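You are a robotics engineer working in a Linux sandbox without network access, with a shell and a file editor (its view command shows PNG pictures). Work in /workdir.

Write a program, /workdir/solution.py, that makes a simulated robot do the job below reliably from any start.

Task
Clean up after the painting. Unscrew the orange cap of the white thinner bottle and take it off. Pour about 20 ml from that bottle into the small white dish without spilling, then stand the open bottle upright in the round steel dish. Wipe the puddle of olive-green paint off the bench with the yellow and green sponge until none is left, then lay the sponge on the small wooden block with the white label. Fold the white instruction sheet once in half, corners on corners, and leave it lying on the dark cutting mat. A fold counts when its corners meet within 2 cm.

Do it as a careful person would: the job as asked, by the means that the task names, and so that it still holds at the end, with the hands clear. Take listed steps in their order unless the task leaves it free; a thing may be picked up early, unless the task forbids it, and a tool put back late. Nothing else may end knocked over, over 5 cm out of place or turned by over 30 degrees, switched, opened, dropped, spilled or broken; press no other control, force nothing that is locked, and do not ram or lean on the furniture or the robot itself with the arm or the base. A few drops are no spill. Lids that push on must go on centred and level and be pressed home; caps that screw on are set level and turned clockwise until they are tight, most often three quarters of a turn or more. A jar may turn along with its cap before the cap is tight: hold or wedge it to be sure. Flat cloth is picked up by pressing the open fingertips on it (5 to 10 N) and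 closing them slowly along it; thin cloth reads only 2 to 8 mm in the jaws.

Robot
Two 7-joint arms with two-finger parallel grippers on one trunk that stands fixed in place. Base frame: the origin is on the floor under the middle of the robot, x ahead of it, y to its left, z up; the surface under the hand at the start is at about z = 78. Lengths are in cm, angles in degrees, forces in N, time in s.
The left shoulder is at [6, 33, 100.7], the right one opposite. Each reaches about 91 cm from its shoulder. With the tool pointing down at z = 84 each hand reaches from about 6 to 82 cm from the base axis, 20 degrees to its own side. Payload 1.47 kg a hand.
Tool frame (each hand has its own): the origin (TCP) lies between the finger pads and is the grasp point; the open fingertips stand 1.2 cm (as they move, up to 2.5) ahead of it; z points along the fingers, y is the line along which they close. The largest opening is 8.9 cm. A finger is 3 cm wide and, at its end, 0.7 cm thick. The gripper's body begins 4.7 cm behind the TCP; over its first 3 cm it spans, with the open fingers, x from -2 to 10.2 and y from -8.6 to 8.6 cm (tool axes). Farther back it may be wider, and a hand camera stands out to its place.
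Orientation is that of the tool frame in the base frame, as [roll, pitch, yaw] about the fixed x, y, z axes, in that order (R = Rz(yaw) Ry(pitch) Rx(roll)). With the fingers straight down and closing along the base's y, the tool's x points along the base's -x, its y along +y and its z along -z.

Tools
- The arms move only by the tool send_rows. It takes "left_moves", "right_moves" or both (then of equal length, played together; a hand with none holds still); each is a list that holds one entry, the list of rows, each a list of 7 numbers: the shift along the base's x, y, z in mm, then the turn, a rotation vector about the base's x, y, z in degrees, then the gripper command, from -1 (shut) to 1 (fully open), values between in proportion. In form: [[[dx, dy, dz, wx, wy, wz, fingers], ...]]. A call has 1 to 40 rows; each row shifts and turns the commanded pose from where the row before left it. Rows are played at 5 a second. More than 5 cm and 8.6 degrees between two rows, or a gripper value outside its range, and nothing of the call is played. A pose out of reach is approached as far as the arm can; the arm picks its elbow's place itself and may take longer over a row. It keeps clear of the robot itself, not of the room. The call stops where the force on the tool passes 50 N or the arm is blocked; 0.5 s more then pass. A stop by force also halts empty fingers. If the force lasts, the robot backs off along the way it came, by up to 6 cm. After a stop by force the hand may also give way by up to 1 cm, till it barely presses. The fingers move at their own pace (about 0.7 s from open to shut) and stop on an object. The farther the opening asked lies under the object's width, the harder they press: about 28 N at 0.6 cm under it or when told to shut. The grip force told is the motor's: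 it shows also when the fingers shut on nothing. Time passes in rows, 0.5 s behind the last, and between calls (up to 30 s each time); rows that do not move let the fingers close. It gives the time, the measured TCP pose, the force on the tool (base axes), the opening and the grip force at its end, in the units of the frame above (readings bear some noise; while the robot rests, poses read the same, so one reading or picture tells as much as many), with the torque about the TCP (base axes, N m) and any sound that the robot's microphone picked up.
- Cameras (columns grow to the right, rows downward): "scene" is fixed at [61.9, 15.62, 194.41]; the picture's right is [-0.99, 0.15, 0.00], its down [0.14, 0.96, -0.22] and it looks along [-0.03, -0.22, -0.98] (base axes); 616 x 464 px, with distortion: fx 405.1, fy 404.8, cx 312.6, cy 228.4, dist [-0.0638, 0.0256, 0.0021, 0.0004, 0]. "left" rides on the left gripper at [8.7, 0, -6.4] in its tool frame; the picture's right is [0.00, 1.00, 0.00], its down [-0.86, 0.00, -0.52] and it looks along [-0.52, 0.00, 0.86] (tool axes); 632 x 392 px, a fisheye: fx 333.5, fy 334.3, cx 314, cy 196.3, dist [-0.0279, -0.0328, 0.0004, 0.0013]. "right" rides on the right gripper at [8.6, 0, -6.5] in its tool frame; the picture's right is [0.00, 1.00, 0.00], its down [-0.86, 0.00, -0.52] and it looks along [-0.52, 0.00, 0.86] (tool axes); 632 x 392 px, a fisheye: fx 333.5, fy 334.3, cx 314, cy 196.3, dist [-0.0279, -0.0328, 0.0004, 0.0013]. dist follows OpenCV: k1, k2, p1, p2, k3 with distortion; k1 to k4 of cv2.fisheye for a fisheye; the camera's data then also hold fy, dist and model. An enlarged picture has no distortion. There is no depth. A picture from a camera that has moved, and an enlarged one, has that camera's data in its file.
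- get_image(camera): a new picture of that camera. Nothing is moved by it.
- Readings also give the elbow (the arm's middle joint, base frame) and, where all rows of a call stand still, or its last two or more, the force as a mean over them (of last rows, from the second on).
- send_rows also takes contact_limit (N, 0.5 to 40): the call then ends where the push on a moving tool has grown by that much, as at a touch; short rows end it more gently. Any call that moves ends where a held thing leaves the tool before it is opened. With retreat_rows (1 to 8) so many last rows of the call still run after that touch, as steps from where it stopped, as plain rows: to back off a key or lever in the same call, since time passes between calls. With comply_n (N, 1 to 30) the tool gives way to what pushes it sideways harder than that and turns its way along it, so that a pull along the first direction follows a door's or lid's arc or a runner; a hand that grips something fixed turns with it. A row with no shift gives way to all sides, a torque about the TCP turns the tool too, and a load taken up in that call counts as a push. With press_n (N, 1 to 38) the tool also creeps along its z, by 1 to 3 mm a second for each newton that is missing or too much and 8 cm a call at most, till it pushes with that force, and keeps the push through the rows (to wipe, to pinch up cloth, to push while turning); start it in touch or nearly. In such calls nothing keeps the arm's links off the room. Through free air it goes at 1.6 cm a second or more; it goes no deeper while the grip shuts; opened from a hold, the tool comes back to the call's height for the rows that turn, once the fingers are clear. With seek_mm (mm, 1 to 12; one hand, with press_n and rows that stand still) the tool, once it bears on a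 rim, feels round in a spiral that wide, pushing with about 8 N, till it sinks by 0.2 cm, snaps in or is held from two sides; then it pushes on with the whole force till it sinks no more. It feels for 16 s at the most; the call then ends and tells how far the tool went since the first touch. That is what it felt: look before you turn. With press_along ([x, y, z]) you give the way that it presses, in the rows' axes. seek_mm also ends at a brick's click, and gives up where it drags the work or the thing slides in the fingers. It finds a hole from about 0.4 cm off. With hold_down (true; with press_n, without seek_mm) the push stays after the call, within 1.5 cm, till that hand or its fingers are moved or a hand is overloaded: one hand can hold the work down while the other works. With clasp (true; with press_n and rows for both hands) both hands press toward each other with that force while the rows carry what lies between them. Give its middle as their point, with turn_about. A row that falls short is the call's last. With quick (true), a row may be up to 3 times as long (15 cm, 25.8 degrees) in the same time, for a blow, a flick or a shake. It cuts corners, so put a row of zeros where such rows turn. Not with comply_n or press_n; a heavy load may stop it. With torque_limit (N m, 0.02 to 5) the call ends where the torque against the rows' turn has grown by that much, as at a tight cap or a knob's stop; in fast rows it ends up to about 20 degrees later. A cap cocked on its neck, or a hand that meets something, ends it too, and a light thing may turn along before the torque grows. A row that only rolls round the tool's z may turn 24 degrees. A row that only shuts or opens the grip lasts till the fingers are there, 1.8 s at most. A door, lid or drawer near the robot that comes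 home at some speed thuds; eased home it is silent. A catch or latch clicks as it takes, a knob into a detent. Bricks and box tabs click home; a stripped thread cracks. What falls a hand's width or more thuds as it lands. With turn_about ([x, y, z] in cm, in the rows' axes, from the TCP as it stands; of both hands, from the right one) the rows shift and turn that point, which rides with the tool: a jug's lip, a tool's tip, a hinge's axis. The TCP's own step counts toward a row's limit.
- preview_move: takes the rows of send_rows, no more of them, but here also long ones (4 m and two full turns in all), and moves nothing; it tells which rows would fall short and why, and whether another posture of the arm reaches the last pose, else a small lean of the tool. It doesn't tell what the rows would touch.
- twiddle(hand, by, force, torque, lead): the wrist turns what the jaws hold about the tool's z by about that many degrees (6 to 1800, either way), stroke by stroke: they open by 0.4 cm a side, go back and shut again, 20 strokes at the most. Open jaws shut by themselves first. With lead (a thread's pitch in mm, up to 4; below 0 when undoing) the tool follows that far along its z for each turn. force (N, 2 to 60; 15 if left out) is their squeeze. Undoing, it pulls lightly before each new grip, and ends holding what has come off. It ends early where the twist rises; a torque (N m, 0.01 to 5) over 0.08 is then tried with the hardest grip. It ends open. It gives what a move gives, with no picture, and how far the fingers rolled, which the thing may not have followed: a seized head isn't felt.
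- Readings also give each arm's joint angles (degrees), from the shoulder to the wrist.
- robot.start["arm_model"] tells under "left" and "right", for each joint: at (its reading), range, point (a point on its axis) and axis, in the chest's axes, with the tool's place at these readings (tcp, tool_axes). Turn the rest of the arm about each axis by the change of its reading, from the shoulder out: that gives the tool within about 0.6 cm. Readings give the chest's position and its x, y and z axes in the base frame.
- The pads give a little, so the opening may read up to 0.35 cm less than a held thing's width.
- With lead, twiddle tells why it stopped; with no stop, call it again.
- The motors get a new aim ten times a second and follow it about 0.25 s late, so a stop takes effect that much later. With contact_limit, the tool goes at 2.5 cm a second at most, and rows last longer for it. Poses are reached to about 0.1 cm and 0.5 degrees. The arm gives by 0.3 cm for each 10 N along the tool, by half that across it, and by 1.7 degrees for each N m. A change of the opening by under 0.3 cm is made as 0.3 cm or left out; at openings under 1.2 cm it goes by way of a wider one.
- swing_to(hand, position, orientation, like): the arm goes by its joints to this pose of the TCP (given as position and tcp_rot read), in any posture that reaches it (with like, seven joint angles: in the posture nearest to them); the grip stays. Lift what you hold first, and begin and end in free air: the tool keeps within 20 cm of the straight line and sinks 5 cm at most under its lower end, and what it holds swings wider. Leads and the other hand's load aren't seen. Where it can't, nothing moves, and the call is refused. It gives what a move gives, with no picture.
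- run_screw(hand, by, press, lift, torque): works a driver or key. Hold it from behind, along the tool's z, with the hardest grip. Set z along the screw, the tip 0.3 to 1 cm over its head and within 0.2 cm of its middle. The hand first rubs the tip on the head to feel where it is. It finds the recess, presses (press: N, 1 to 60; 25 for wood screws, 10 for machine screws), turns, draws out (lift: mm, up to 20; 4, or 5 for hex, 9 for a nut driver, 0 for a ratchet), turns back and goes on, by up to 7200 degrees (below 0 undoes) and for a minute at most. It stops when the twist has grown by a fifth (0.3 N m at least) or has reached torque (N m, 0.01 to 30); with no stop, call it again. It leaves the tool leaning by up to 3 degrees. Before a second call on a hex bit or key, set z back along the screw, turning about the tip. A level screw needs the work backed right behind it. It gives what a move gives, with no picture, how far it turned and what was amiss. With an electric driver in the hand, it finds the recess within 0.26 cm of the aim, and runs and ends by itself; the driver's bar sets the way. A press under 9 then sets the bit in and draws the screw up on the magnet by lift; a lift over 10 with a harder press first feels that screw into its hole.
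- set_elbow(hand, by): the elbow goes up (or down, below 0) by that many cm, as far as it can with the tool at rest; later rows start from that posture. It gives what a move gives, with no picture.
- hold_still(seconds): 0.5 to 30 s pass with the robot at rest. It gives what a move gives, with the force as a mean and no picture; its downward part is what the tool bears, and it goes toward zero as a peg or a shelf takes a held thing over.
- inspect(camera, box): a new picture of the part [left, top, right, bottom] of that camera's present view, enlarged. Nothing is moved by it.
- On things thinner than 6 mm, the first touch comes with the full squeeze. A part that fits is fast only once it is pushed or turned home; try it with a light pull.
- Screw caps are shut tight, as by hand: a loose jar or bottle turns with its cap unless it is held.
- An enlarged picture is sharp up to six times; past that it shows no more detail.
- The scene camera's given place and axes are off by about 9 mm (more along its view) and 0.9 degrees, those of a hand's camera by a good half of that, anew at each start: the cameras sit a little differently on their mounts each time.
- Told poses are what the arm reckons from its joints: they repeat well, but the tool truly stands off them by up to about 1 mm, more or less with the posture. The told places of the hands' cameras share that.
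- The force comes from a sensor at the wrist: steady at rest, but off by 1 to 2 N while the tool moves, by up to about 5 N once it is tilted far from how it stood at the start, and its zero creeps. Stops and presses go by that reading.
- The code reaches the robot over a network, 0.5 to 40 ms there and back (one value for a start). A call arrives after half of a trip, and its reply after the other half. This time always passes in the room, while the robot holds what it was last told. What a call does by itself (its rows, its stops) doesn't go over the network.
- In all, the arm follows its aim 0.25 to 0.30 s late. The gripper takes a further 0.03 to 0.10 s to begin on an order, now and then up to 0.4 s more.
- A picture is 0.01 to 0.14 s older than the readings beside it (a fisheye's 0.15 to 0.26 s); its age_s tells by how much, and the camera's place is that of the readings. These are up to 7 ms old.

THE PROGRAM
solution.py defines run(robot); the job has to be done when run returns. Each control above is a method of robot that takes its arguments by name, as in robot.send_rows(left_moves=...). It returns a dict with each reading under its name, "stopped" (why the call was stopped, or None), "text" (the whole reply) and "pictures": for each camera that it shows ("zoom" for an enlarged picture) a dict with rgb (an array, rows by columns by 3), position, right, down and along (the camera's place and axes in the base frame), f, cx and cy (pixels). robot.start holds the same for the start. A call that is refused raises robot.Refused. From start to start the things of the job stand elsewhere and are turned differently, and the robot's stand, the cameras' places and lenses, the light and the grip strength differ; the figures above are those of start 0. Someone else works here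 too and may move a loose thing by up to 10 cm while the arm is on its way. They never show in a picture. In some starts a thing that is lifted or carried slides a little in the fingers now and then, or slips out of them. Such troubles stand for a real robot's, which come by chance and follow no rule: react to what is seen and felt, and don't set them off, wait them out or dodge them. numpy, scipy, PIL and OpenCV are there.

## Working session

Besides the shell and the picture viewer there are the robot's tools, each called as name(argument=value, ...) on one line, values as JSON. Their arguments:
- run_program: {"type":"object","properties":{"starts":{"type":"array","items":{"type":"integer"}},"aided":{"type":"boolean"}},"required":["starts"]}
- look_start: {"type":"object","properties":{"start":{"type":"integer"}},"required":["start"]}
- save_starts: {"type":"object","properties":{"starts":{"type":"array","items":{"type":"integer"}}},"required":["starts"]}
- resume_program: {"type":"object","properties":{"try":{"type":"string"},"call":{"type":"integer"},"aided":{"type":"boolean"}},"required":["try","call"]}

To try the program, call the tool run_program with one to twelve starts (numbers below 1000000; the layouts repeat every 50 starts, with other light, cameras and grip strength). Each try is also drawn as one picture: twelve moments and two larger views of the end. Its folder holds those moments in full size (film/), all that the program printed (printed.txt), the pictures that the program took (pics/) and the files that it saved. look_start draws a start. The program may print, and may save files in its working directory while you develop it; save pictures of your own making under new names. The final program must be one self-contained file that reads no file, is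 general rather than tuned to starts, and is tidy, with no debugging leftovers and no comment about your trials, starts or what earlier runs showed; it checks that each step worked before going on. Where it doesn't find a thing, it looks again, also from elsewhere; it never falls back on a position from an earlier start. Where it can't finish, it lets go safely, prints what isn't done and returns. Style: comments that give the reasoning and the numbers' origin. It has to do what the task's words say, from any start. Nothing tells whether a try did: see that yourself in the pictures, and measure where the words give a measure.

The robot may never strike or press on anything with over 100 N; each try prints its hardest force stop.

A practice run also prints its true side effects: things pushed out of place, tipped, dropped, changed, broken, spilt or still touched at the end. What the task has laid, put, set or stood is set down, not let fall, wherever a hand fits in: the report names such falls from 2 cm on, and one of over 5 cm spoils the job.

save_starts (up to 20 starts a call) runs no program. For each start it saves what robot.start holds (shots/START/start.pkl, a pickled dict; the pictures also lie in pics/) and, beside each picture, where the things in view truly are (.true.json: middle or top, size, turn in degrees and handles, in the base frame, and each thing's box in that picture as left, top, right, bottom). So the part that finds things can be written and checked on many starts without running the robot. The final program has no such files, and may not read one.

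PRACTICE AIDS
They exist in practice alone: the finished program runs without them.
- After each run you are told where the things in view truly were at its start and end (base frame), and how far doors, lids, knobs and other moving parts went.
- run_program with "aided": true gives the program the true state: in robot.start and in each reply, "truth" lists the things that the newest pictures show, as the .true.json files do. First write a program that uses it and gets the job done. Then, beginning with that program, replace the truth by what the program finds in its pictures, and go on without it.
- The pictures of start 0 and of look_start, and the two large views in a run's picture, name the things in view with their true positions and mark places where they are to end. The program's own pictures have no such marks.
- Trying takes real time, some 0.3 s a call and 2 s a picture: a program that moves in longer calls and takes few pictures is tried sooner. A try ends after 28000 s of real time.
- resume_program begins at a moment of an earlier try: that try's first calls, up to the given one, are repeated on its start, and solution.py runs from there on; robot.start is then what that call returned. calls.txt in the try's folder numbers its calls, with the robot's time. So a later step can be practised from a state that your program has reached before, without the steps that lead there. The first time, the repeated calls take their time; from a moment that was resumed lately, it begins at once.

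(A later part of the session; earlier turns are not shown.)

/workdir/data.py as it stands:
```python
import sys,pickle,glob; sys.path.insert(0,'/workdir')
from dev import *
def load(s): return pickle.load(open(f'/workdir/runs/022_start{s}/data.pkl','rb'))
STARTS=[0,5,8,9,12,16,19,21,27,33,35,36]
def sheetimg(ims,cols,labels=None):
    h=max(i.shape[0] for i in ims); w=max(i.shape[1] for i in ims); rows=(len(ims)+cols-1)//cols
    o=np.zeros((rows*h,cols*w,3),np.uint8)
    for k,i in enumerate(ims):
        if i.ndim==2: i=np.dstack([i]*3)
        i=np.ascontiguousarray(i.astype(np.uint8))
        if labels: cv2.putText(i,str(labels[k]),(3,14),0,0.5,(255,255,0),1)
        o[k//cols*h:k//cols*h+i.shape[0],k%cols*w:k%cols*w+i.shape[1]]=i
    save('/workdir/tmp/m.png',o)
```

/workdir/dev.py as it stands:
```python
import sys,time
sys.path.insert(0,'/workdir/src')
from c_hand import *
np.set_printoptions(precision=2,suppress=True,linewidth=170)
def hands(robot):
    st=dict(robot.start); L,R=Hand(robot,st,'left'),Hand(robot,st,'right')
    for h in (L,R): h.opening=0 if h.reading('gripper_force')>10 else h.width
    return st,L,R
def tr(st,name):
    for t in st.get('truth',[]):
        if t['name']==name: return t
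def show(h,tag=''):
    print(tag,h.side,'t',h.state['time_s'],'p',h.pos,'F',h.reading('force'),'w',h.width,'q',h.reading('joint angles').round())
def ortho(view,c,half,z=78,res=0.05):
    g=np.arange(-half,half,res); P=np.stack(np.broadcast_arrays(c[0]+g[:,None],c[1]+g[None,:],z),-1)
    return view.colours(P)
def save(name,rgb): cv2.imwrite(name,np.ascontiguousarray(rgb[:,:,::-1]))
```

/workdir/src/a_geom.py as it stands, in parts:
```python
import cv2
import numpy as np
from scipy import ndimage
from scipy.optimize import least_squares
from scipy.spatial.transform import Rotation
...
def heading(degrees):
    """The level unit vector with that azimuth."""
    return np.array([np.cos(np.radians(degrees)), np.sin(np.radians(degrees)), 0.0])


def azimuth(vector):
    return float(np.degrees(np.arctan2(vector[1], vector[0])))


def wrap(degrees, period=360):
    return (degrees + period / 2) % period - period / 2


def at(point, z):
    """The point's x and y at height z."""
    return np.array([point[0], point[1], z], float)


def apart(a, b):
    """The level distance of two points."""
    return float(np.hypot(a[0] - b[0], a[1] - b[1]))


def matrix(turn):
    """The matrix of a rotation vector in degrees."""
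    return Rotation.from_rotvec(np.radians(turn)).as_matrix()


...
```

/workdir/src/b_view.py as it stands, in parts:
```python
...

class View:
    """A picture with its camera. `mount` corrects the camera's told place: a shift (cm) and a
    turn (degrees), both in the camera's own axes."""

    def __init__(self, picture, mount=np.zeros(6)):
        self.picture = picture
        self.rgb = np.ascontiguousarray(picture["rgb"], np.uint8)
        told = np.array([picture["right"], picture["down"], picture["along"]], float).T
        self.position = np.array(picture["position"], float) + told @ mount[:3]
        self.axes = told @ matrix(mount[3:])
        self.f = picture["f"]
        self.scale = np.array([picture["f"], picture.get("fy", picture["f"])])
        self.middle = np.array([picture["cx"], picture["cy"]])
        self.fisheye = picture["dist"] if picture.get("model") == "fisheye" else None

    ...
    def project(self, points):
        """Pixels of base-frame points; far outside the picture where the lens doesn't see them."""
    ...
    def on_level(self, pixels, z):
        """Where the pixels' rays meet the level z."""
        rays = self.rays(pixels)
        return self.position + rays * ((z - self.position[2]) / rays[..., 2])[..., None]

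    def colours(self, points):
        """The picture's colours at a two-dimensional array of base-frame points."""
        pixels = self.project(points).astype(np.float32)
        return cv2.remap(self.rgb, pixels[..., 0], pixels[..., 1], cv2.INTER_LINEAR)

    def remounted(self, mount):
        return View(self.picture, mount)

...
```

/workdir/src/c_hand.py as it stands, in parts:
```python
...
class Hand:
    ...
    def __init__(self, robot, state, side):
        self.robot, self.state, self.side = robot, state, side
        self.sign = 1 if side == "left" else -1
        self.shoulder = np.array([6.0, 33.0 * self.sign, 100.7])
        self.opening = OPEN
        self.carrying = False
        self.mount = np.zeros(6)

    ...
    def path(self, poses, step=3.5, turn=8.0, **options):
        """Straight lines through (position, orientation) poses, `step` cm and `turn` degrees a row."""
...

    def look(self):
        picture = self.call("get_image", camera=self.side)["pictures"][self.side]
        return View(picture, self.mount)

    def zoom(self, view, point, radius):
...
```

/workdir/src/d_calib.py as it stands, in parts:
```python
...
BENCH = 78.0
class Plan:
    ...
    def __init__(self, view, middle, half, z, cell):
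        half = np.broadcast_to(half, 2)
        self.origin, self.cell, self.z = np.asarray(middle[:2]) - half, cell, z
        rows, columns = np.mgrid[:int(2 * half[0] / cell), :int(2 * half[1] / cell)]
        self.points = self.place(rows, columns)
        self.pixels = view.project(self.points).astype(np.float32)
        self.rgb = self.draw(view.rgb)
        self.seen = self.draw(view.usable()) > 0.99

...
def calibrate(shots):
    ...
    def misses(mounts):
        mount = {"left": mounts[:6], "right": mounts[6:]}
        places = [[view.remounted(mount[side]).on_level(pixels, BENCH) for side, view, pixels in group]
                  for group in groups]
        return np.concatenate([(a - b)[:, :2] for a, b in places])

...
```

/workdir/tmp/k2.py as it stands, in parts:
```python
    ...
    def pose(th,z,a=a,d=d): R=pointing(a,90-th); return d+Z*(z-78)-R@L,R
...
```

View /workdir/tmp/m.png

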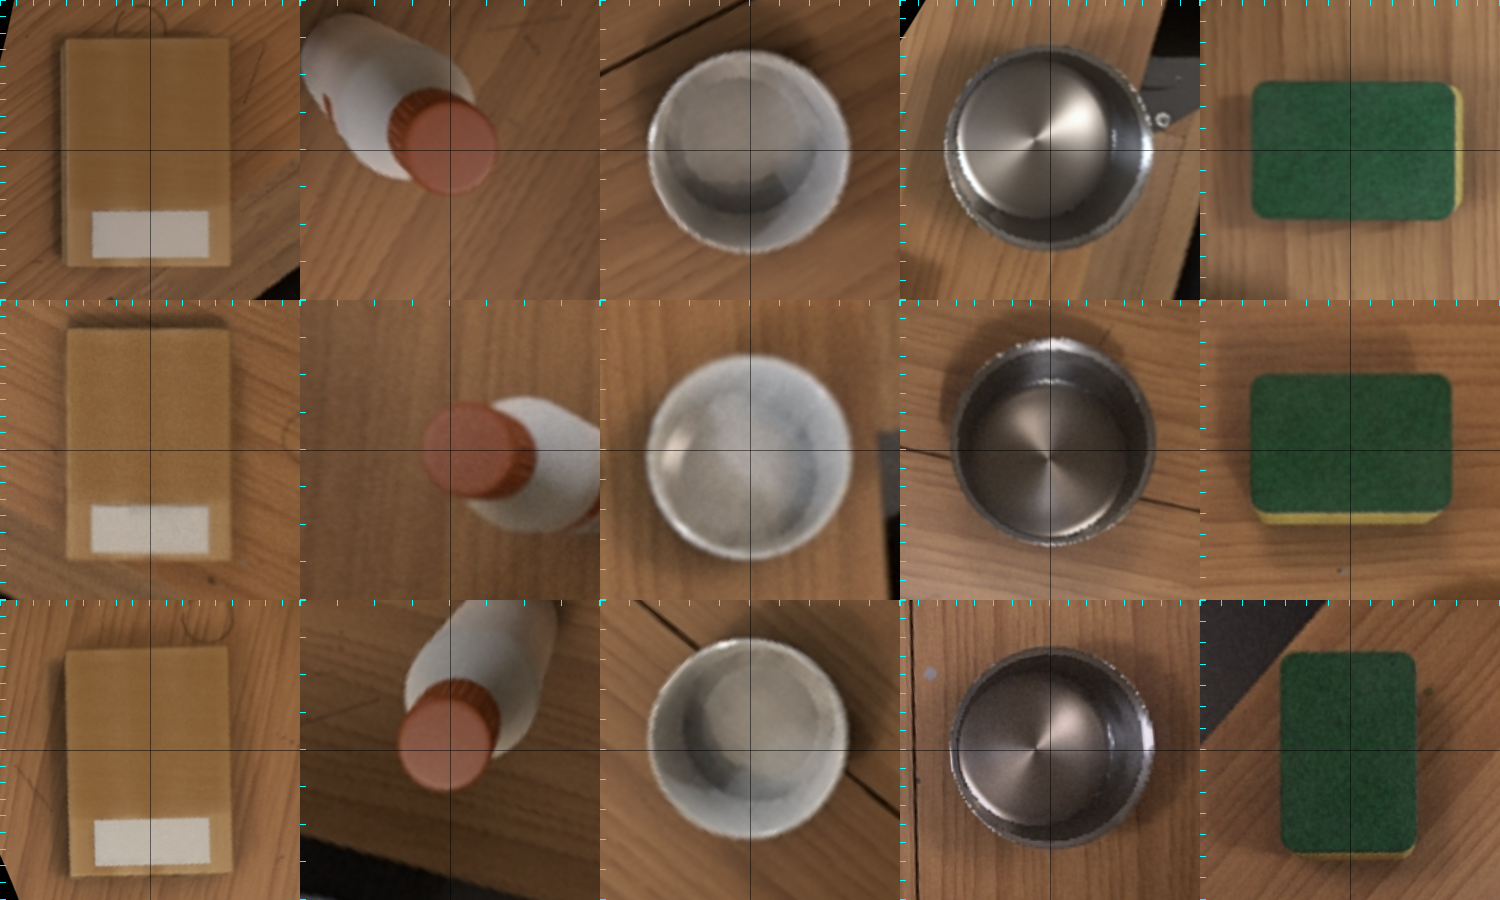

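```bash
cd /workdir && python - <<'EOF'
import re
s=open('src/a_geom.py').read()
s=s.replace("import cv2\n","import time\nfrom functools import cached_property\n\nimport cv2\n").replace("import least_squares","import least_squares, minimize")
s=s.replace('''def matrix(turn):''','''def ramp(value, low, high):
    """0 at `low`, 1 at `high`, and level beyond them."""
    return np.clip((value - low) / (high - low), 0, 1)


def matrix(turn):''')
open('src/a_geom.py','w').write(s)

s=open('src/b_view.py').read()
s=s.replace('''    """A picture with its camera. `mount` corrects the camera's told place: a shift (cm) and a
    turn (degrees), both in the camera's own axes."""

    def __init__(self, picture, mount=np.zeros(6)):
        self.picture = picture
''','''    """A picture with its camera. `mount` corrects the camera's told place: a shift (cm) and a
    turn (degrees), both in the camera's own axes. `tone` is how that camera shows the bench."""

    def __init__(self, picture, mount=np.zeros(6), tone=WOOD):
        self.picture, self.tone = picture, tone
''')
s=s.replace('''class View:''','''# The bench's wood as log(red/green), log(blue/green) and log(green), for a camera with no cast.
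WOOD = np.array([0.33, -0.41, 4.5])


class View:''')
i=s.index("    def colours(self, points)")
s=s[:i]+'''    def sample(self, image, points):
        """The image's values at a two-dimensional array of base-frame points."""
        pixels = self.project(points).astype(np.float32)
        return cv2.remap(image, pixels[..., 0], pixels[..., 1], cv2.INTER_LINEAR)

    def colours(self, points):  #DEV
        return self.sample(self.rgb, points)  #DEV

    @cached_property
    def usable(self):
        """1 where the picture shows the room, 0 in the lens's black corners and on the fingers."""
        dark = (cv2.blur(self.rgb, (5, 5)).max(-1) < 45).astype(np.uint8)
        if self.fisheye is None:
            return np.ones(dark.shape, np.float32)
        _, labels = cv2.connectedComponents(cv2.morphologyEx(dark, cv2.MORPH_OPEN, np.ones((7, 7))))
        rim = np.unique(np.r_[labels[-1], labels[:, 0], labels[:, -1]])
        return 1 - cv2.dilate(np.isin(labels, rim[rim > 0]).astype(np.float32), np.ones((7, 7)))

    @cached_property
    def logs(self):
        red, green, blue = np.moveaxis(np.log(cv2.GaussianBlur(self.rgb.astype(np.float32), (0, 0), 0.8) + 4), -1, 0)
        return np.dstack([red - green, blue - green, green])

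    @cached_property
    def tints(self):
        """Redness, warmth and light, free of the camera's cast and gain. Shade and glare move a
        colour along the line from wood to grey; redness is measured across that line."""
        red, blue, light = np.moveaxis((self.logs - self.tone + WOOD).astype(np.float32), -1, 0)
        return red + 0.55 * blue, red - blue, light - WOOD[2].astype(np.float32)
'''
open('src/b_view.py','w').write(s)

s=open('src/d_calib.py').read()
s=s.replace("view.usable()","view.usable").replace("view.remounted(mount[side])","View(view.picture, mount[side])")
open('src/d_calib.py','w').write(s)

s=open('src/c_hand.py').read()
s=s.replace("self.mount = np.zeros(6)","self.mount, self.tone = np.zeros(6), WOOD").replace("self.mount)","self.mount, self.tone)")
s=s.replace('''    def look(self):
''','''    def look(self):
        # A picture is up to 0.26 s old: without a pause it shows the arm still settling.
        time.sleep(0.4)
''')
open('src/c_hand.py','w').write(s)
EOF
cat > src/e_find.py <<'EOF'
from d_calib import *


# -------------------------------------------------------------- finding things

# Each test gives 0 to 1 for every pixel. Redness reads about 0.3 on the cap, 0.11 on the bench,
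# 0.05 on the block, 0 on white and steel, -0.25 on paint and -0.65 on the sponge's green side;
# warmth about 0.73 on wood, 0.2 on steel and 0.1 on white; light 0 on wood and 0.85 on paper.

def orange(redness, warmth, light):
    return ramp(redness, 0.14, 0.25)


def grey(redness, warmth, light):
    return ramp(warmth, 0.58, 0.32) * ramp(redness, -0.2, -0.1)


def white(redness, warmth, light):
    return grey(redness, warmth, light) * ramp(light, -0.6, -0.15)


def paper(redness, warmth, light):
    return ramp(warmth, 0.45, 0.2) * ramp(light, 0.2, 0.65)


def green(redness, warmth, light):
    return ramp(redness, -0.28, -0.48)


def olive(redness, warmth, light):
    return ramp(redness, 0.0, -0.16) * ramp(warmth, 0.15, 0.35)


def tan(redness, warmth, light):
    return ramp(redness, 0.12, 0.04) * ramp(redness, -0.15, -0.05) * ramp(warmth, 0.3, 0.45)


def wood(redness, warmth, light):
    return ramp(np.abs(redness - 0.1), 0.12, 0.08) * ramp(warmth, 0.25, 0.4) * ramp(light, -1.2, -0.9)


def circle(radius, z):
    return np.array([at(radius * heading(angle), z) for angle in range(0, 360, 10)])


def oblong(length, width, z, corner=0.01):
    """A rectangle with rounded corners, its length along x."""
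    ring = circle(corner, z)
    return ring + np.sign(circle(1, 0) + [1e-6, 1e-6, 0]) * [length / 2 - corner, width / 2 - corner, 0]


class Shape:
    """A convex thing as its level outlines, the top one first, and the test for its colour.
    A pose is (x, y, turn); `period` is the turn that leaves it the same, 0 if it is round."""

    def __init__(self, name, colour, outlines, period=0):
        self.name, self.colour, self.outlines, self.period = name, colour, outlines, period
        self.top = outlines[0][0, 2]
        self.radius = np.hypot(*outlines[0][:, :2].T).max()

    def placed(self, pose, points=None):
        points = np.concatenate(self.outlines) if points is None else points
        return points @ matrix(Z * pose[2]).T + at(pose, 0)

    def silhouette(self, pose, view, count=64):
        """Points along its outline as the camera sees it, on the level of its top, and their normals."""
        rays = self.placed(pose) - view.position
        flat = view.position + rays * ((self.top - view.position[2]) / rays[:, 2])[:, None]
        hull = flat[cv2.convexHull(flat[:, :2].astype(np.float32), returnPoints=False)[:, 0]]
        hull = np.roll(hull, -np.argmax(hull @ heading(pose[2] + 33)), 0)
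        hull = np.vstack([hull, hull[:1]])
        run = np.r_[0, np.cumsum(np.linalg.norm(np.diff(hull, axis=0), axis=1))]
        ring = np.stack([np.interp(np.linspace(0, run[-1], count + 1), run, column) for column in hull.T], -1)
        normals = np.cross(np.diff(ring, axis=0), Z)
        return (ring[1:] + ring[:-1]) / 2, normals / np.linalg.norm(normals, axis=1)[:, None]

    def contrast(self, pose, view, image):
        """How much more it has its colour just inside the outline than just outside, and the
        share of the outline that is in sight."""
        edge, normals = self.silhouette(pose, view)
        gaps = np.array([0.06, 0.15, 0.3, 0.5])[:, None, None]
        inside, outside = (view.sample(image, edge + side * gaps * normals) for side in (-1, 1))
        seen = inside[..., 1] * outside[..., 1]
        return (seen * (inside[..., 0] - outside[..., 0])).sum() / (seen.sum() + 1), seen.mean()

    def guesses(self, views, images, middle, half, count):
        """The best matches of its top face on the map that the views make together."""
        cell = 0.25
        rows, columns = np.mgrid[:int(2 * half[0] / cell), :int(2 * half[1] / cell)]
        points = np.dstack([middle[0] - half[0] + rows * cell, middle[1] - half[1] + columns * cell,
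                            np.full(rows.shape, self.top)])
        total = np.zeros(rows.shape + (2,), np.float32)
        for view, image in zip(views, images):
            weight = (30 / np.linalg.norm(points - view.position, axis=-1)) ** 2
            total += view.sample(image * image[..., 1:], points) * weight[..., None]
        level = np.where(total[..., 1] > 0.05, total[..., 0] / (total[..., 1] + 1e-6), 0.3).astype(np.float32)
        size = int((self.radius + 1.5) / cell)
        turns = np.arange(0, max(self.period, 1), 10 if self.radius < 10 else 3)
        scores = []
        for turn in turns:
            face = np.zeros((2 * size + 1,) * 2, np.uint8)
            corners = self.placed((0, 0, turn), self.outlines[0])[:, 1::-1] / cell + size
            cv2.fillPoly(face, [np.round(corners * 16).astype(np.int32)], 1, shift=4)
            border = cv2.dilate(face, cv2.getStructuringElement(cv2.MORPH_ELLIPSE, (9, 9))) - face
            scores.append(cv2.filter2D(level, -1, face / face.sum() - border / border.sum()))
        best, turn = np.max(scores, 0), turns[np.argmax(scores, 0)]
        peaks = np.argwhere((best == ndimage.maximum_filter(best, 13)) & (best > max(0.15, 0.5 * best.max())))
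        peaks = sorted(map(tuple, peaks), key=lambda index: -best[index])[:count]
        return [np.r_[points[index][:2], turn[index]] for index in peaks]

    def fit(self, views, images, pose):
        """The pose near a guess that fits the views best, and its contrast. Near views count more."""
        weights = [self.contrast(pose, view, image)[1] for view, image in zip(views, images)]
        used = [(view, image, weight / np.sum((at(pose, self.top) - view.position) ** 2))
                for view, image, weight in zip(views, images, weights) if weight > 0.55]
        used = sorted(used, key=lambda entry: -entry[2])[:5]
        if not used:
            return pose, 0.0
        steps = np.diag([0.3, 0.3, 20 / self.radius])[:3 if self.period else 2]

        def cost(change):
            return -np.average([self.contrast(pose + change @ steps, view, image)[0] for view, image, _ in used],
                               weights=[weight for *_, weight in used])

        result = minimize(cost, np.zeros(len(steps)), method="Nelder-Mead", options={
            "initial_simplex": np.vstack([np.zeros(len(steps)), np.eye(len(steps))]), "xatol": 0.04, "fatol": 1})
        return pose + result.x @ steps, -result.fun

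    def matches(self, views, middle, half, count=4):
        """Its likely poses within `half` of a middle, with their contrasts, the best first."""
        images = [np.dstack([self.colour(*view.tints), view.usable]).astype(np.float32) for view in views]
        half = np.broadcast_to(half, 2) + self.radius
        found = [self.fit(views, images, pose) for pose in self.guesses(views, images, middle, half, count)]
        return sorted(found, key=lambda match: -match[1])


# Sizes and heights in cm, as measured on the things.
CAP = Shape("cap", orange, [circle(1.27, 89.9), circle(1.3, 88.5)])
DISH = Shape("white dish", white, [circle(3.38, 80.25), circle(2.4, BENCH)])
STEEL = Shape("steel dish", grey, [circle(5.45, 82.15)])
SPONGE = Shape("sponge", green, [oblong(9.3, 6.3, 81.2, 0.8), oblong(9.3, 6.3, 80.6, 0.8)], 180)
LABEL = Shape("block's label", white, [oblong(7.0, 2.8, 79.75)], 180)
BLOCK = Shape("block", tan, [oblong(14.0, 10.0, 79.75)], 180)
SHEET = Shape("sheet", paper, [oblong(29.7, 21.0, 78.2)], 180)


def tone_of(views):
    """How a camera shows the bench: the median of its wood-coloured pixels."""
    logs = np.concatenate([view.logs[view.usable > 0][::7] for view in views])
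    return np.median(logs[(logs[:, 0] > 0.15) & (logs[:, 1] < -0.2)], axis=0)
EOF
cat > tmp/d1.py <<'EOF'
import sys; sys.path.insert(0,'/workdir')
from data import *
from e_find import *
M=pickle.load(open('/workdir/tmp/mounts.pkl','rb'))
NM={CAP:'thinner cap',DISH:'white mixing dish',STEEL:'steel parts dish',SPONGE:'sponge',LABEL:'wooden display base',SHEET:'instruction sheet'}
for s in STARTS:
    P,T=load(s)
    names=[n for n in P if n.split('_')[1] in ('start','s1','s2','s3')]
    tone={side:tone_of([View(P[n]) for n in names if n.startswith(side)]) for side in ('left','right')}
    V={n:View(P[n],M[s][n.split('_')[0]],tone[n.split('_')[0]]) for n in P}
    out=f'{s:2d}'; t=time.time()
    for sh,nm in NM.items():
        c=np.array(T[nm]['centre'])
        if sh is LABEL: c=c+5*heading(T[nm]['yaw']-90)
        m=sh.matches([V[n] for n in names],(48,0),(28,56))
        e=[apart(p,c) for p,_ in m]
        out+=f' | {sh.name[:5]} '+' '.join((f'[{x:.2f}]' if x<2 else '')+f'{sc:.2f}' for x,(p,sc) in zip(e,m[:2]))
    print(out,round(time.time()-t,1))
EOF
python tmp/d1.py
```

```text
 0 | cap [0.11]0.77 | white [0.10]0.58 0.22 | steel [0.20]0.60 0.14 | spong [0.26]0.72 | block [0.09]0.67 0.23 | sheet [0.13]0.44 0.27 6.5
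 5 | cap [0.18]0.81 | white [0.16]0.50 0.27 | steel [0.17]0.60 0.14 | spong [0.20]0.54 | block [0.23]0.61 0.22 | sheet [0.11]0.48 0.26 5.5
 8 | cap [0.20]0.81 0.23 | white [0.13]0.48 0.26 | steel [0.43]0.59 0.17 | spong [0.34]0.63 | block [0.18]0.56 0.23 | sheet [0.15]0.53 0.27 6.1
 9 | cap [0.18]0.65 | white [0.14]0.47 0.20 | steel [0.22]0.54 0.11 | spong [0.45]0.61 | block [0.30]0.56 0.32 | sheet [0.05]0.48 0.24 5.5
12 | cap [0.16]0.73 0.31 | white [0.11]0.56 0.22 | steel [0.42]0.26 0.14 | spong [0.10]0.71 | block [0.13]0.59 0.25 | sheet [0.11]0.39 0.28 5.5
16 | cap [0.28]0.75 | white [0.11]0.55 0.27 | steel [0.22]0.38 0.13 | spong [0.09]0.75 | block [0.32]0.59 0.35 | sheet [0.06]0.52 0.27 5.3
19 | cap [0.12]0.80 | white [0.22]0.58 0.28 | steel [0.43]0.46 0.13 | spong [0.07]0.65 | block [0.09]0.57 0.29 | sheet [0.04]0.49 0.25 5.3
21 | cap [0.14]0.78 | white [0.21]0.56 0.23 | steel [0.62]0.40 0.14 | spong [0.20]0.50 | block [0.12]0.61 0.36 | sheet [0.15]0.45 0.25 5.3
27 | cap [0.07]0.71 | white [0.13]0.59 0.26 | steel [0.23]0.56 0.15 | spong [0.25]0.65 | block [0.08]0.58 0.30 | sheet [0.03]0.54 0.24 4.4
33 | cap [0.19]0.59 | white [0.23]0.49 0.24 | steel [0.34]0.57 0.10 | spong [0.14]0.64 | block [0.16]0.61 0.32 | sheet [0.26]0.44 0.29 4.1
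35 | cap [0.07]0.82 | white [0.12]0.58 0.27 | steel [0.07]0.63 0.07 | spong [0.09]0.73 | block [0.10]0.59 0.23 | sheet [0.10]0.49 0.26 5.5
36 | cap [0.27]0.74 | white [0.30]0.43 0.27 | steel [0.13]0.52 0.19 | spong [0.29]0.64 | block [0.29]0.50 0.21 | sheet [0.27]0.39 0.23 6.4
```

```bash
cd /workdir && cat > tmp/t1.py <<'EOF'
import json,glob,numpy as np,pickle
np.set_printoptions(precision=1,suppress=True,linewidth=200)
ALL={}
for s in range(40):
    T={}
    for f in glob.glob(f'/workdir/shots/{s}/**/*.true.json',recursive=True):
        j=json.load(open(f))
        for t in (j if isinstance(j,list) else j['things']): T[t['name']]=t
    ALL[s]=T
    c=lambda n:np.array(T[n]['centre'][:2]) if n in T else np.array([np.nan]*2)
    sh=c('instruction sheet'); 
    k=np.array(T['sponge']['corners']) if 'sponge' in T else None
    print(s,'sheet',sh,'bot',c('thinner bottle'),'dish',c('white mixing dish'),'block',c('wooden display base'),'steel',c('steel parts dish'),'spg',c('sponge'))
pickle.dump(ALL,open('/workdir/tmp/alltruth.pkl','wb'))
for n,t in ALL[0].items():
    if 'lamp' in n: print(t)
EOF
python tmp/t1.py
```

```text
0 sheet [70.7  2.5] bot [ 45.4 -39.7] dish [ 49.8 -29.3] block [ 34.2 -17.6] steel [33.6 24. ] spg [44.8 37. ]
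1 sheet [65.7 -2.5] bot [ 42.9 -27. ] dish [ 32.6 -21.9] block [ 33.2 -34.9] steel [45.3 39.7] spg [30.8 33.6]
2 sheet [70.7  2.5] bot [ 35.  -14.1] dish [31.5  2.5] block [ 34.3 -33.2] steel [53.1 35.6] spg [40.3 26. ]
3 sheet [65.7  2.5] bot [ 42.1 -16.5] dish [ 32.4 -26.8] block [ 35.6 -43. ] steel [nan nan] spg [44.1 17.4]
4 sheet [65.7 -2.5] bot [ 46.5 -40.8] dish [ 44.9 -31.3] block [ 41.  -14.9] steel [42.9 20.2] spg [46.4 34.7]
5 sheet [65.7  7.5] bot [ 27.8 -22.7] dish [36.  -1.1] block [ 32.7 -37.3] steel [31.8 30. ] spg [39.1 43.1]
6 sheet [65.7 -2.5] bot [ 44.9 -31.6] dish [ 47.2 -21.4] block [ 29.1 -44.6] steel [nan nan] spg [42.3 16.1]
7 sheet [65.7  2.5] bot [ 46.7 -12.8] dish [34.4 -8.8] block [ 33.9 -24.2] steel [45.3 27.9] spg [27.1 33.3]
8 sheet [65.7  7.5] bot [ 42.2 -21.5] dish [26.6 -2.2] block [40.6 -3. ] steel [43.6 46.4] spg [27.2 19.8]
9 sheet [65.7 -2.5] bot [ 46.7 -39.6] dish [ 47.3 -19.6] block [ 28.9 -46.2] steel [37.8 14.2] spg [25.4 32.1]
10 sheet [65.7 -2.5] bot [ 33.5 -42.2] dish [35. -9.] block [ 32.8 -29.8] steel [nan nan] spg [35.6 10.5]
11 sheet [70.7  2.5] bot [ 44.8 -38.6] dish [ 52.3 -21.5] block [ 34.5 -38.9] steel [43.  21.4] spg [45.5 41.3]
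12 sheet [70.7 -2.5] bot [ 46.4 -40.6] dish [33.2  1.7] block [ 35.9 -17.9] steel [53.2 31.1] spg [37.4 23.2]
13 sheet [65.7  2.5] bot [ 43.  -40.4] dish [ 43.8 -29.8] block [ 32.2 -28.9] steel [nan nan] spg [30.9 27. ]
14 sheet [65.7 -2.5] bot [ 35.9 -47.4] dish [ 31.5 -13.2] block [ 29.1 -32. ] steel [nan nan] spg [48.9 17.9]
15 sheet [65.7 -2.5] bot [ 47.  -34.1] dish [ 32.2 -14.9] block [ 35.1 -28.8] steel [nan nan] spg [30.9 15.4]
16 sheet [65.7  2.5] bot [ 26.1 -20.2] dish [27.1 -4.7] block [ 35.5 -45.8] steel [46.3 29.7] spg [29.8 34.8]
17 sheet [65.7  2.5] bot [31.5 -2.2] dish [ 41.1 -11.1] block [ 38.7 -43.8] steel [nan nan] spg [33.4 20.2]
18 sheet [65.7  2.5] bot [36.2 -8.7] dish [26.8 -1.4] block [ 43.2 -37.8] steel [33.4 20.3] spg [31.5 37.7]
19 sheet [60.7  2.5] bot [31.9 -5.9] dish [ 28.1 -19.4] block [ 38.  -36.9] steel [26.  39.1] spg [39.4 21.3]
20 sheet [65.7  7.5] bot [ 26.7 -17.4] dish [26.4  4.2] block [ 37.8 -35.7] steel [31.5 45. ] spg [28.8 19.9]
21 sheet [60.7 -2.5] bot [ 38.7 -17.3] dish [ 29.1 -23. ] block [ 27.3 -41. ] steel [nan nan] spg [29.1 21.4]
22 sheet [65.7  2.5] bot [ 28.6 -31.7] dish [ 32.4 -22.8] block [ 39.6 -38.4] steel [46.8 43.4] spg [31.8 30.9]
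23 sheet [65.7  2.5] bot [ 47.  -38.7] dish [42.1 -4.1] block [ 29.  -30.9] steel [48.2 22. ] spg [27.4 36.1]
24 sheet [65.7 -2.5] bot [ 40.1 -41.2] dish [ 45.4 -27. ] block [ 30.6 -39.9] steel [27.6 33.2] spg [42.8 39.1]
25 sheet [65.7  2.5] bot [ 43.3 -33.3] dish [28.   5.6] block [ 29.1 -27.9] steel [36.6 36.2] spg [39.6 21.6]
26 sheet [60.7 -2.5] bot [ 41.5 -42.8] dish [ 40.2 -24.9] block [ 28.4 -12.2] steel [nan nan] spg [32.6 13.3]
27 sheet [60.7 -2.5] bot [ 30.1 -38.4] dish [ 43.5 -31.1] block [ 32.5 -17. ] steel [nan nan] spg [25.1 19. ]
28 sheet [60.7  2.5] bot [ 39.9 -24.5] dish [39.2 -7. ] block [ 27.1 -37.8] steel [nan nan] spg [36.4 20.6]
29 sheet [65.7  2.5] bot [ 42.8 -22.9] dish [32.1 -8.2] block [ 39.7 -35.3] steel [47.4 38.4] spg [32.9 33.3]
30 sheet [65.7 -2.5] bot [ 47.1 -37.5] dish [ 41.4 -11.1] block [ 28.8 -32.6] steel [nan nan] spg [44.5 13.7]
31 sheet [65.7 -2.5] bot [ 44.8 -22.9] dish [ 34.8 -14. ] block [ 33.7 -43.3] steel [43.5 43.3] spg [27.8 34.4]
32 sheet [70.7 -2.5] bot [ 44.5 -38.6] dish [ 53.2 -34.6] block [ 35.5 -23.1] steel [nan nan] spg [35.9 12.5]
33 sheet [70.7 -2.5] bot [ 51.6 -49.4] dish [ 46.  -11.6] block [ 34.2 -47.9] steel [nan nan] spg [36.1 20.4]
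34 sheet [60.7  2.5] bot [ 35.6 -38.9] dish [40.  -9.9] block [24.3 -7. ] steel [43.6 32.2] spg [23.7 20.2]
35 sheet [65.7  7.5] bot [45.2  0.2] dish [31.6 -1.2] block [ 28.  -27.8] steel [38.2 48.9] spg [40.8 31.3]
36 sheet [65.7  7.5] bot [46.7  3.1] dish [ 26.5 -25.4] block [ 41.5 -18.3] steel [39.3 23.8] spg [38.3 41.2]
37 sheet [65.7  2.5] bot [ 47.8 -27.9] dish [28.9 -4.2] block [ 34.4 -28.1] steel [28.1 36.7] spg [47.8 36.7]
38 sheet [65.7 -2.5] bot [ 47.8 -27.1] dish [41.6 -8.6] block [ 32.7 -38.8] steel [48.5 37.9] spg [27.3 26. ]
39 sheet [60.7  2.5] bot [ 42.6 -30.7] dish [30.8 -7.9] block [ 27.1 -37.1] steel [43.3 39.7] spg [28.8 27.6]
```

```bash
cd /workdir && cat exp_fold14.py && sed -n 1,200p lib.py | grep -n "def \|class " && grep -n "def level" -A22 lib.py && grep -n "def lean" -A8 lib.py && grep -n "def down" -A5 lib.py
```

```text
import sys; sys.path.insert(0,'/workdir')
from lib import *
def run(robot):
    b=Bot(robot)
    sc=robot.start['pictures']['scene']
    mid,u,v,yaw=sheet_frame(b)
    S=lambda s,y,z=0: mid+u*s+v*y+Z*z
    p=S(4.5,0)
    b.path('left',yawpath(b.pos('left'),[p[0],p[1],92],0,yaw+180))
    b.move('left',[p[0],p[1],80.5])
    M0=wrench(b,'left')[1]
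    b.move('left',[p[0],p[1],78],step=0.5,contact_limit=3)
    b.move('left',b.pos('left')-2*u-1.5*v,step=0.5,press_n=3); sheet(b)
    mid,u,v,yaw=sheet_frame(b)
    level(b,'left',M0)
    b.jaws('left',cmd(7.2),n=6,press_n=8); b.show('left'); sheet(b)
    RB=lean(yaw,45,-90); d=u
    b.path('right',yawpath(b.pos('right'),[34,-12,100],0,-90),grip=-1)
    b.move('right',at_tip(S(-5,0,8),RB),RB)
    b.move('right',at_tip(S(-2.5,0,0.75),RB),RB); b.pic('right')
    b.move('right',b.pos('right')+d*3.6,step=1); b.show('right'); b.pic('right')
    b.move('left',b.pos('left')+Z*2,step=1); b.move('left',b.pos('left')+Z*6+u*2+v*2,grip=-1);  sheet(b); b.pic('right')
    f,u,v,yaw=far_frame(b); mid=f-u*29.5; folderr(b)
    RA=lean(yaw-65,40,270)
    b.move('left',at_tip(S(20,7.5,6),RA),RA);b.move('left',at_tip(S(20,7.5,1.5),RA),RA); b.move('left',b.pos('left')-2*Z,step=0.5,contact_limit=4); b.move('left',b.pos('left')-0.3*Z); b.show('left')
    RB=lean(yaw,45,-90)
    b.move('right',at_tip(S(3,0,2.5),RB),RB,step=1); folderr(b)
    RB=lean(yaw,40,-180)
    b.move('right',at_tip(S(3.5,0,3.5),RB),RB,step=1); folderr(b)
    b.move('right',at_tip(S(3.5,0,3.5),RB,8.9),RB,grip=1); b.jaws('right',1); folderr(b); b.pic('right')
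    for s,z in [(7,5),(10,7.5)]:
        b.move('right',at_tip(S(s,0,z),RB,8.9),RB,step=1); folderr(b,(s,z))
    b.move('left',b.pos('left')+Z*2,step=1); b.move('left',b.pos('left')+Z*6+v*10)
    for s,z in [(15,8.5),(19,7.5),(22.5,4.5),(23.5,1.5)]:
        b.move('right',at_tip(S(s,0,z),RB,8.9),RB,step=1)
    folderr(b); b.pic('right')
    C=np.array(b.truth('instruction sheet')['own_corners']); e=(C[2]+C[3]-C[0]-C[1])/2; e[2]=0
    b.move('right',b.pos('right')+e,step=0.5); folderr(b)
    b.move('right',b.pos('right')-Z*1.5,step=0.4,contact_limit=3); folderr(b); b.pic('right')
    f,u,v,yaw=far_frame(b); mid=f-u*29.5
    RA=lean(yaw-70,40,270)
    b.move('left',at_tip(S(25,14,6),RA),RA); b.move('left',at_tip(S(25.5,8.6,2),RA),RA,contact_limit=3)
    b.move('left',b.pos('left')-2*Z,step=0.5,contact_limit=4); b.move('left',b.pos('left')-0.5*Z); b.show('left'); folderr(b)
    b.move('right',b.pos('right')+Z*5-u*2-v*2,step=1);  folderr(b)
    RB=lean(yaw,25,-90)
    b.move('right',at_tip(S(17,-2,8),RB),RB,grip=-1); folderr(b)
    for s,y in [(17.2,0),(17.2,-6),(17.2,6),(15.8,6),(15.8,3),(15.8,0),(15.8,-3),(15.8,-6),(15.8,-9)]:
        b.path('right',[(at_tip(S(s+0.7,y,5 if s>17 else 3),RB),RB),(at_tip(S(s,y,0.9),RB),RB)],step=1.5)
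        b.move('right',at_tip(S(s,y,-0.1),RB),RB,step=0.5); b.show('right'); folderr(b,(s,y))
        if y in (0,-9): b.pic('right')
        b.move('right',b.pos('right')+Z*3)
    b.move('left',b.pos('left')+Z*2,step=1); b.move('left',b.pos('left')+Z*8+v*8); folderr(b); b.move('right',b.pos('right')+Z*8-v*12)
    b.call('hold_still',seconds=2); folderr(b); b.pic('left'); zoom_on(b,'scene',S(22,0),60,sc)
5:def rot(axis,deg): return Rot.from_rotvec(np.asarray(axis,float)/np.linalg.norm(axis)*np.radians(deg)).as_matrix()
6:def rotvec(R): return np.degrees(Rot.from_matrix(R).as_rotvec())
7:def from_rpy(a): return Rot.from_euler('xyz',a,degrees=True).as_matrix()
8:def to_rpy(R): return Rot.from_matrix(R).as_euler('xyz',degrees=True)
10:def tool(az,pitch=90):
14:def down(yaw=0,lean=0):
17:def cmd(w): return float(np.clip(w/8.9*2-1,-1,1))
18:class Bot:
19:    def __init__(s,robot):
24:    def call(s,name,**k):
28:    def pos(s,h): return np.array(s.r[h+'_position'],float)
29:    def R(s,h): return from_rpy(s.r[h+'_tcp_rot'])
30:    def q(s,h): return np.array(s.r[h+'_joint angles'],float)
31:    def show(s,h,tag=''):
33:    def rows(s,h,poses,step=3.0,turn=7.5,grip=None):
43:    def send(s,rows,**k):
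50:    def move(s,h,P=None,Q=None,step=3.0,turn=7.5,grip=None,**k):
52:    def path(s,h,poses,step=3.0,turn=7.5,grip=None,**k):
54:    def jaws(s,h,g,n=1,**k):
57:    def pic(s,c): return s.call('get_image',camera=c)['pictures'][c]
58:    def zoom(s,c,box): return s.call('inspect',camera=c,box=[int(b) for b in box])['pictures']['zoom']
59:    def truth(s,name):
62:def project(cam,P):
76:def zoom_on(b,c,P,half,ref=None):
80:class Kin:
81:    def __init__(s,model,chest):
85:    def fk(s,q):
92:    def ik(s,p,Q,q,iters=60,margin=4):
103:def kins(start): return {h:Kin(start['arm_model'][h],np.array(start['chest position'])) for h in ('left','right')}
104:def yawpath(p0,p1,y0,y1,n=6): return [(np.array(p0)+(np.array(p1)-p0)*i/n,down(y0+(y1-y0)*i/n)) for i in range(1,n+1)]
105:def sheet_frame(b):
109:def sheet(b,tag=''):
112:def tipz(w): return float(np.interp(w,TIPW,TIPZ))
113:def at_tip(p,R,w=0): return np.asarray(p,float)-R[:,2]*tipz(w)
114:def far_frame(b):
118:def folderr(b,tag=''):
121:def lean(az,l,yaw): return rot(Z,az)@rot(Y,-l)@down(yaw)
122:def wrench(b,h): return np.array(b.r[h+'_force']),np.array(b.r[h+'_moment'])
123:def level(b,h,M0,N=8):
123:def level(b,h,M0,N=8):
124-    for i in range(6):
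125-        b.jaws(h,b.grip[h],n=3,press_n=N); F,M=wrench(b,h); R=b.R(h)
126-        off=-100*((M-M0)@R[:,0])/max(F[2],1); print('off',off,F,M,b.pos(h),b.r[h+'_tcp_rot'])
127-        if abs(off)<1.5: break
128-        b.send({h:[[0,0,0,*(R[:,0]*-np.clip(off/4.8,-1,1)*0.8),b.grip[h]]]},press_n=N)
121:def lean(az,l,yaw): return rot(Z,az)@rot(Y,-l)@down(yaw)
122-def wrench(b,h): return np.array(b.r[h+'_force']),np.array(b.r[h+'_moment'])
123-def level(b,h,M0,N=8):
124-    for i in range(6):
125-        b.jaws(h,b.grip[h],n=3,press_n=N); F,M=wrench(b,h); R=b.R(h)
126-        off=-100*((M-M0)@R[:,0])/max(F[2],1); print('off',off,F,M,b.pos(h),b.r[h+'_tcp_rot'])
127-        if abs(off)<1.5: break
128-        b.send({h:[[0,0,0,*(R[:,0]*-np.clip(off/4.8,-1,1)*0.8),b.grip[h]]]},press_n=N)
14:def down(yaw=0,lean=0):
15-    """yaw 0: as at start (camera toward the robot). lean>0: fingers point forward (away from camera side)"""
16-    return rot(Z,yaw)@rot(Y,-lean)@DOWN
17-def cmd(w): return float(np.clip(w/8.9*2-1,-1,1))
18-class Bot:
19-    def __init__(s,robot):
```

```bash
cd /workdir && python - <<'EOF'
from data import *
import glob
ims=[];lab=[]
for f in ['runs/017_start4/pics/022_zoom.png','runs/016_start2/pics/082_zoom.png','runs/016_start2/pics/041_zoom.png']+sorted(glob.glob('runs/016_start2/pics/0[67]*_zoom.png'))[3:15:4]:
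    ims.append(cv2.imread(f)[:,:,::-1]); lab.append(f[5:])
sheetimg(ims,3,lab)
EOF
ls runs/016_start2/pics | tr '\n' ' '
```

```text
026_right.json 026_right.png 028_right.json 028_right.png 040_right.json 040_right.png 041_zoom.json 041_zoom.png 044_right.json 044_right.png 048_right.json 048_right.png 052_right.json 052_right.png 055_right.json 055_right.png 059_right.json 059_right.png 063_right.json 063_right.png 066_right.json 066_right.png 070_right.json 070_right.png 074_right.json 074_right.png 077_right.json 077_right.png 081_right.json 081_right.png 082_zoom.json 082_zoom.png 
```

View /workdir/tmp/m.png

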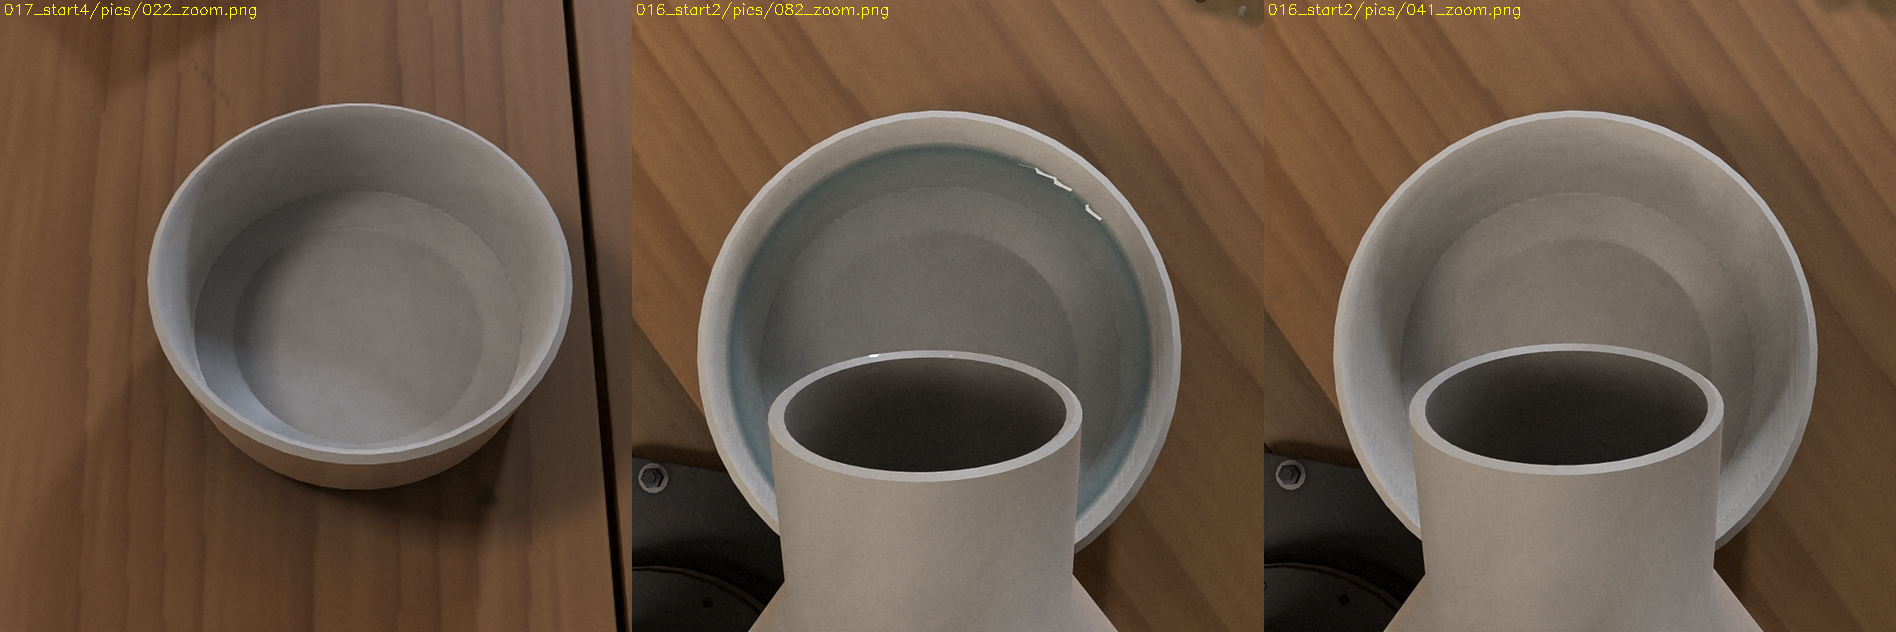

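```bash
cd /workdir && cat tmp/prof.py | head -20; cat > tmp/p2.py <<'EOF'
import sys,json; sys.path.insert(0,'/workdir')
from data import *
from e_find import *
def ld(f):
    j=json.load(open(f[:-4]+'.json')); j['rgb']=cv2.imread(f)[:,:,::-1].copy(); return j
p=ld('runs/017_start4/pics/022_zoom.png'); v=View(p); print(v.position,v.axes[:,2],v.f)
g=cv2.GaussianBlur(np.log(v.rgb.astype(np.float32).sum(-1)),(0,0),1.0)
G=np.hypot(cv2.Sobel(g,-1,1,0),cv2.Sobel(g,-1,0,1))
ang=np.arange(0,360,2.); ring=np.array([heading(a) for a in ang])
def sc(c,r,z,sel=slice(None),cap=9): return np.minimum(v.sample(G,(at(c,z)+r*ring[sel])[None]),cap).mean()
px=np.array([(360,103),(148,282),(572,285),(360,464)]); c=v.on_level(px,80.3); print(c)
c0=np.array([ (c[0][0]+c[3][0])/2,(c[0][1]+c[3][1])/2])
# edge points of the outer rim
a=minimize(lambda x:-sc(x[:2],x[2],80.3),[*c0,3.38],method='Nelder-Mead',options=dict(initial_simplex=np.array([*c0,3.38])+np.vstack([np.zeros(3),0.03*np.eye(3)]))); print(a.x,a.fun)
c0=a.x[:2]; far=np.abs(wrap(ang-azimuth(c0-v.position[:2])))<85
R=np.arange(1.5,3.6,0.01); Zs=np.arange(80.6,77.8,-0.01)
A=np.array([[sc(c0,r,z,far,0.12) for r in R] for z in Zs])
pk=np.argwhere((A==ndimage.maximum_filter(A,25)))
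for i,j in sorted(pk,key=lambda k:-A[k[0],k[1]])[:8]: print(R[j].round(2),Zs[i].round(2),A[i,j].round(3))
o=v.rgb.copy()
sheetimg([cv2.resize(255*(A-A.min())/(A.max()-A.min()),None,fx=2.2,fy=2.2),np.clip(G*1500,0,255)],2)
EOF
python tmp/p2.py
```

```text
import sys; sys.path.insert(0,'/workdir')
from lib import *
import json
from scipy.optimize import least_squares
from scipy.ndimage import map_coordinates, gaussian_filter
def load(p):
    c=json.load(open(p+'.json'))
    for k in ['position','right','down','along']: c[k]=np.array(c[k])
    c['rgb']=cv2.imread(p+'.png')[:,:,::-1].copy(); return c
if __name__=='__main__':
    d='/workdir/runs/016_start2/pics/'
    c=load(d+'041_zoom'); print({k:v for k,v in c.items() if k!='rgb'})
    g=cv2.cvtColor(c['rgb'],cv2.COLOR_RGB2GRAY).astype(float)
    e=np.clip((gaussian_filter(g,1.2)-gaussian_filter(g,8))*12+128,0,255).astype(np.uint8)
    cv2.imwrite('/workdir/tmp/m.png',cv2.resize(e,None,fx=2,fy=2))
[ 44.92 -44.5  101.69] [-0.    0.48 -0.88] 1596.6
[[ 45.59 -27.82  80.3 ]
 [ 42.23 -31.35  80.3 ]
 [ 48.88 -31.38  80.3 ]
 [ 45.52 -34.49  80.3 ]]
[ 45.55 -31.15   3.34] -1.7983161211013794
3.27 80.45 0.12
3.27 80.44 0.12
3.27 80.43 0.12
3.28 80.43 0.12
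3.27 80.42 0.12
3.28 80.42 0.12
3.29 80.42 0.12
3.27 80.41 0.12/workdir/tmp/p2.py:7: RuntimeWarning: divide by zero encountered in log
  g=cv2.GaussianBlur(np.log(v.rgb.astype(np.float32).sum(-1)),(0,0),1.0)
/workdir/data.py:10: RuntimeWarning: invalid value encountered in cast
  i=np.ascontiguousarray(i.astype(np.uint8))
```

View /workdir/tmp/m.png

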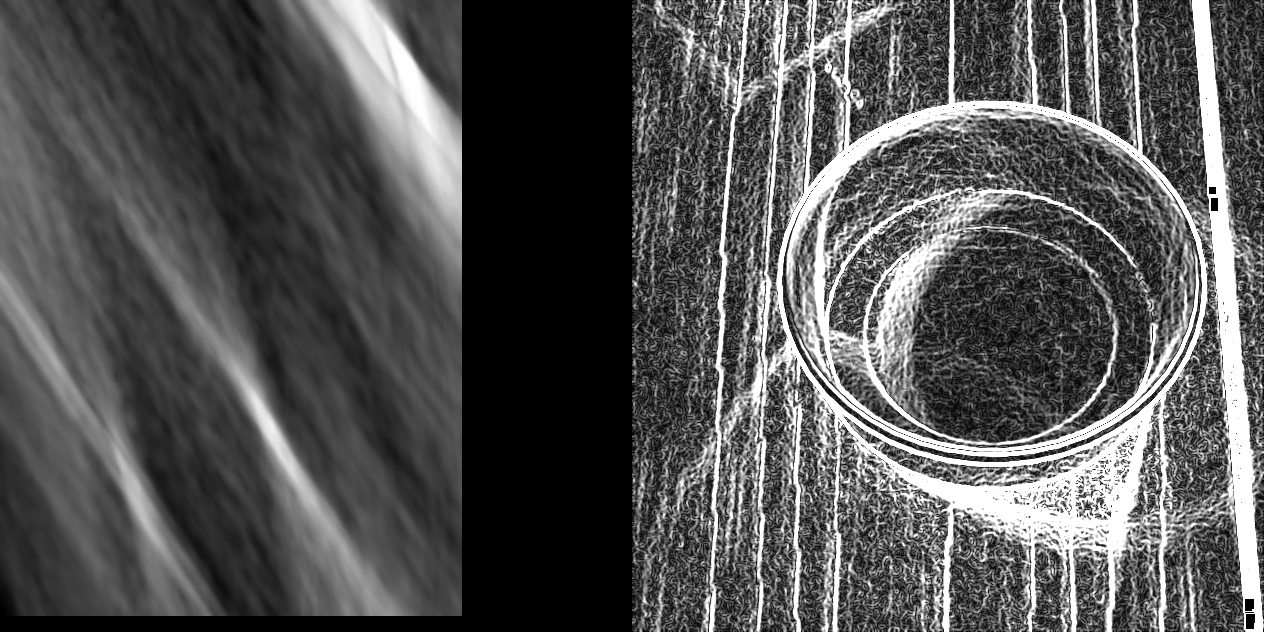

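```bash
cd /workdir && cat >> tmp/p2.py <<'EOF'
print('---')
def edgepts(c,r,z,sel,w=0.06):
    d=np.linspace(-w,w,25); P=at(c,z)+(r+d)[None,:,None]*ring[sel][:,None,:]
    s=v.sample(G,P); k=s.argmax(1); return v.project(P[np.arange(len(k)),k])
def fitc(px,x0):
    def res(x):
        P=v.on_level(px,x[3]); return np.hypot(P[:,0]-x[0],P[:,1]-x[1])-x[2]
    return res
rel=np.abs(wrap(ang-azimuth(c0-v.position[:2])))
for name,pts in (('floor',[(359,228),(234,337),(483,335),(359,444)]),('break',[(360,191),(195,320),(522,322)]),('rim',[(360,102),(148,282),(572,285),(360,464)]),('inner',[(157,284),(564,285),(360,452)]),('foot',[(360,489)])):
    px=np.array(pts,float)
    if name=='foot':
        for z in (78,78.3,78.6): print(name,z,apart(v.on_level(px,z)[0],c0))
        continue
    f=fitc(px,None); a=least_squares(lambda y:f([*c0,*y]),[2.5,79]); 
    sel=rel<(180 if name in('floor','rim') else 100)
    for it in range(3):
        px=edgepts(c0,*a.x,sel); f=fitc(px,None); a=least_squares(lambda y:f([*c0,*y]),a.x,loss='cauchy',f_scale=0.01)
    print(name,a.x,np.median(np.abs(a.fun)))
EOF
python tmp/p2.py 2>/dev/null | sed -n '/---/,$p'
```

```text
---
floor [ 2.09 78.42] 0.0060762789641790604
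break [ 2.72 78.65] 0.010246992504858277
rim [ 3.34 80.3 ] 0.004615708198643986
inner [ 3.34 80.3 ] 0.004239376114247406
foot 78 2.708051841735618
foot 78.3 2.842684766047361
foot 78.6 2.977351846170676
```

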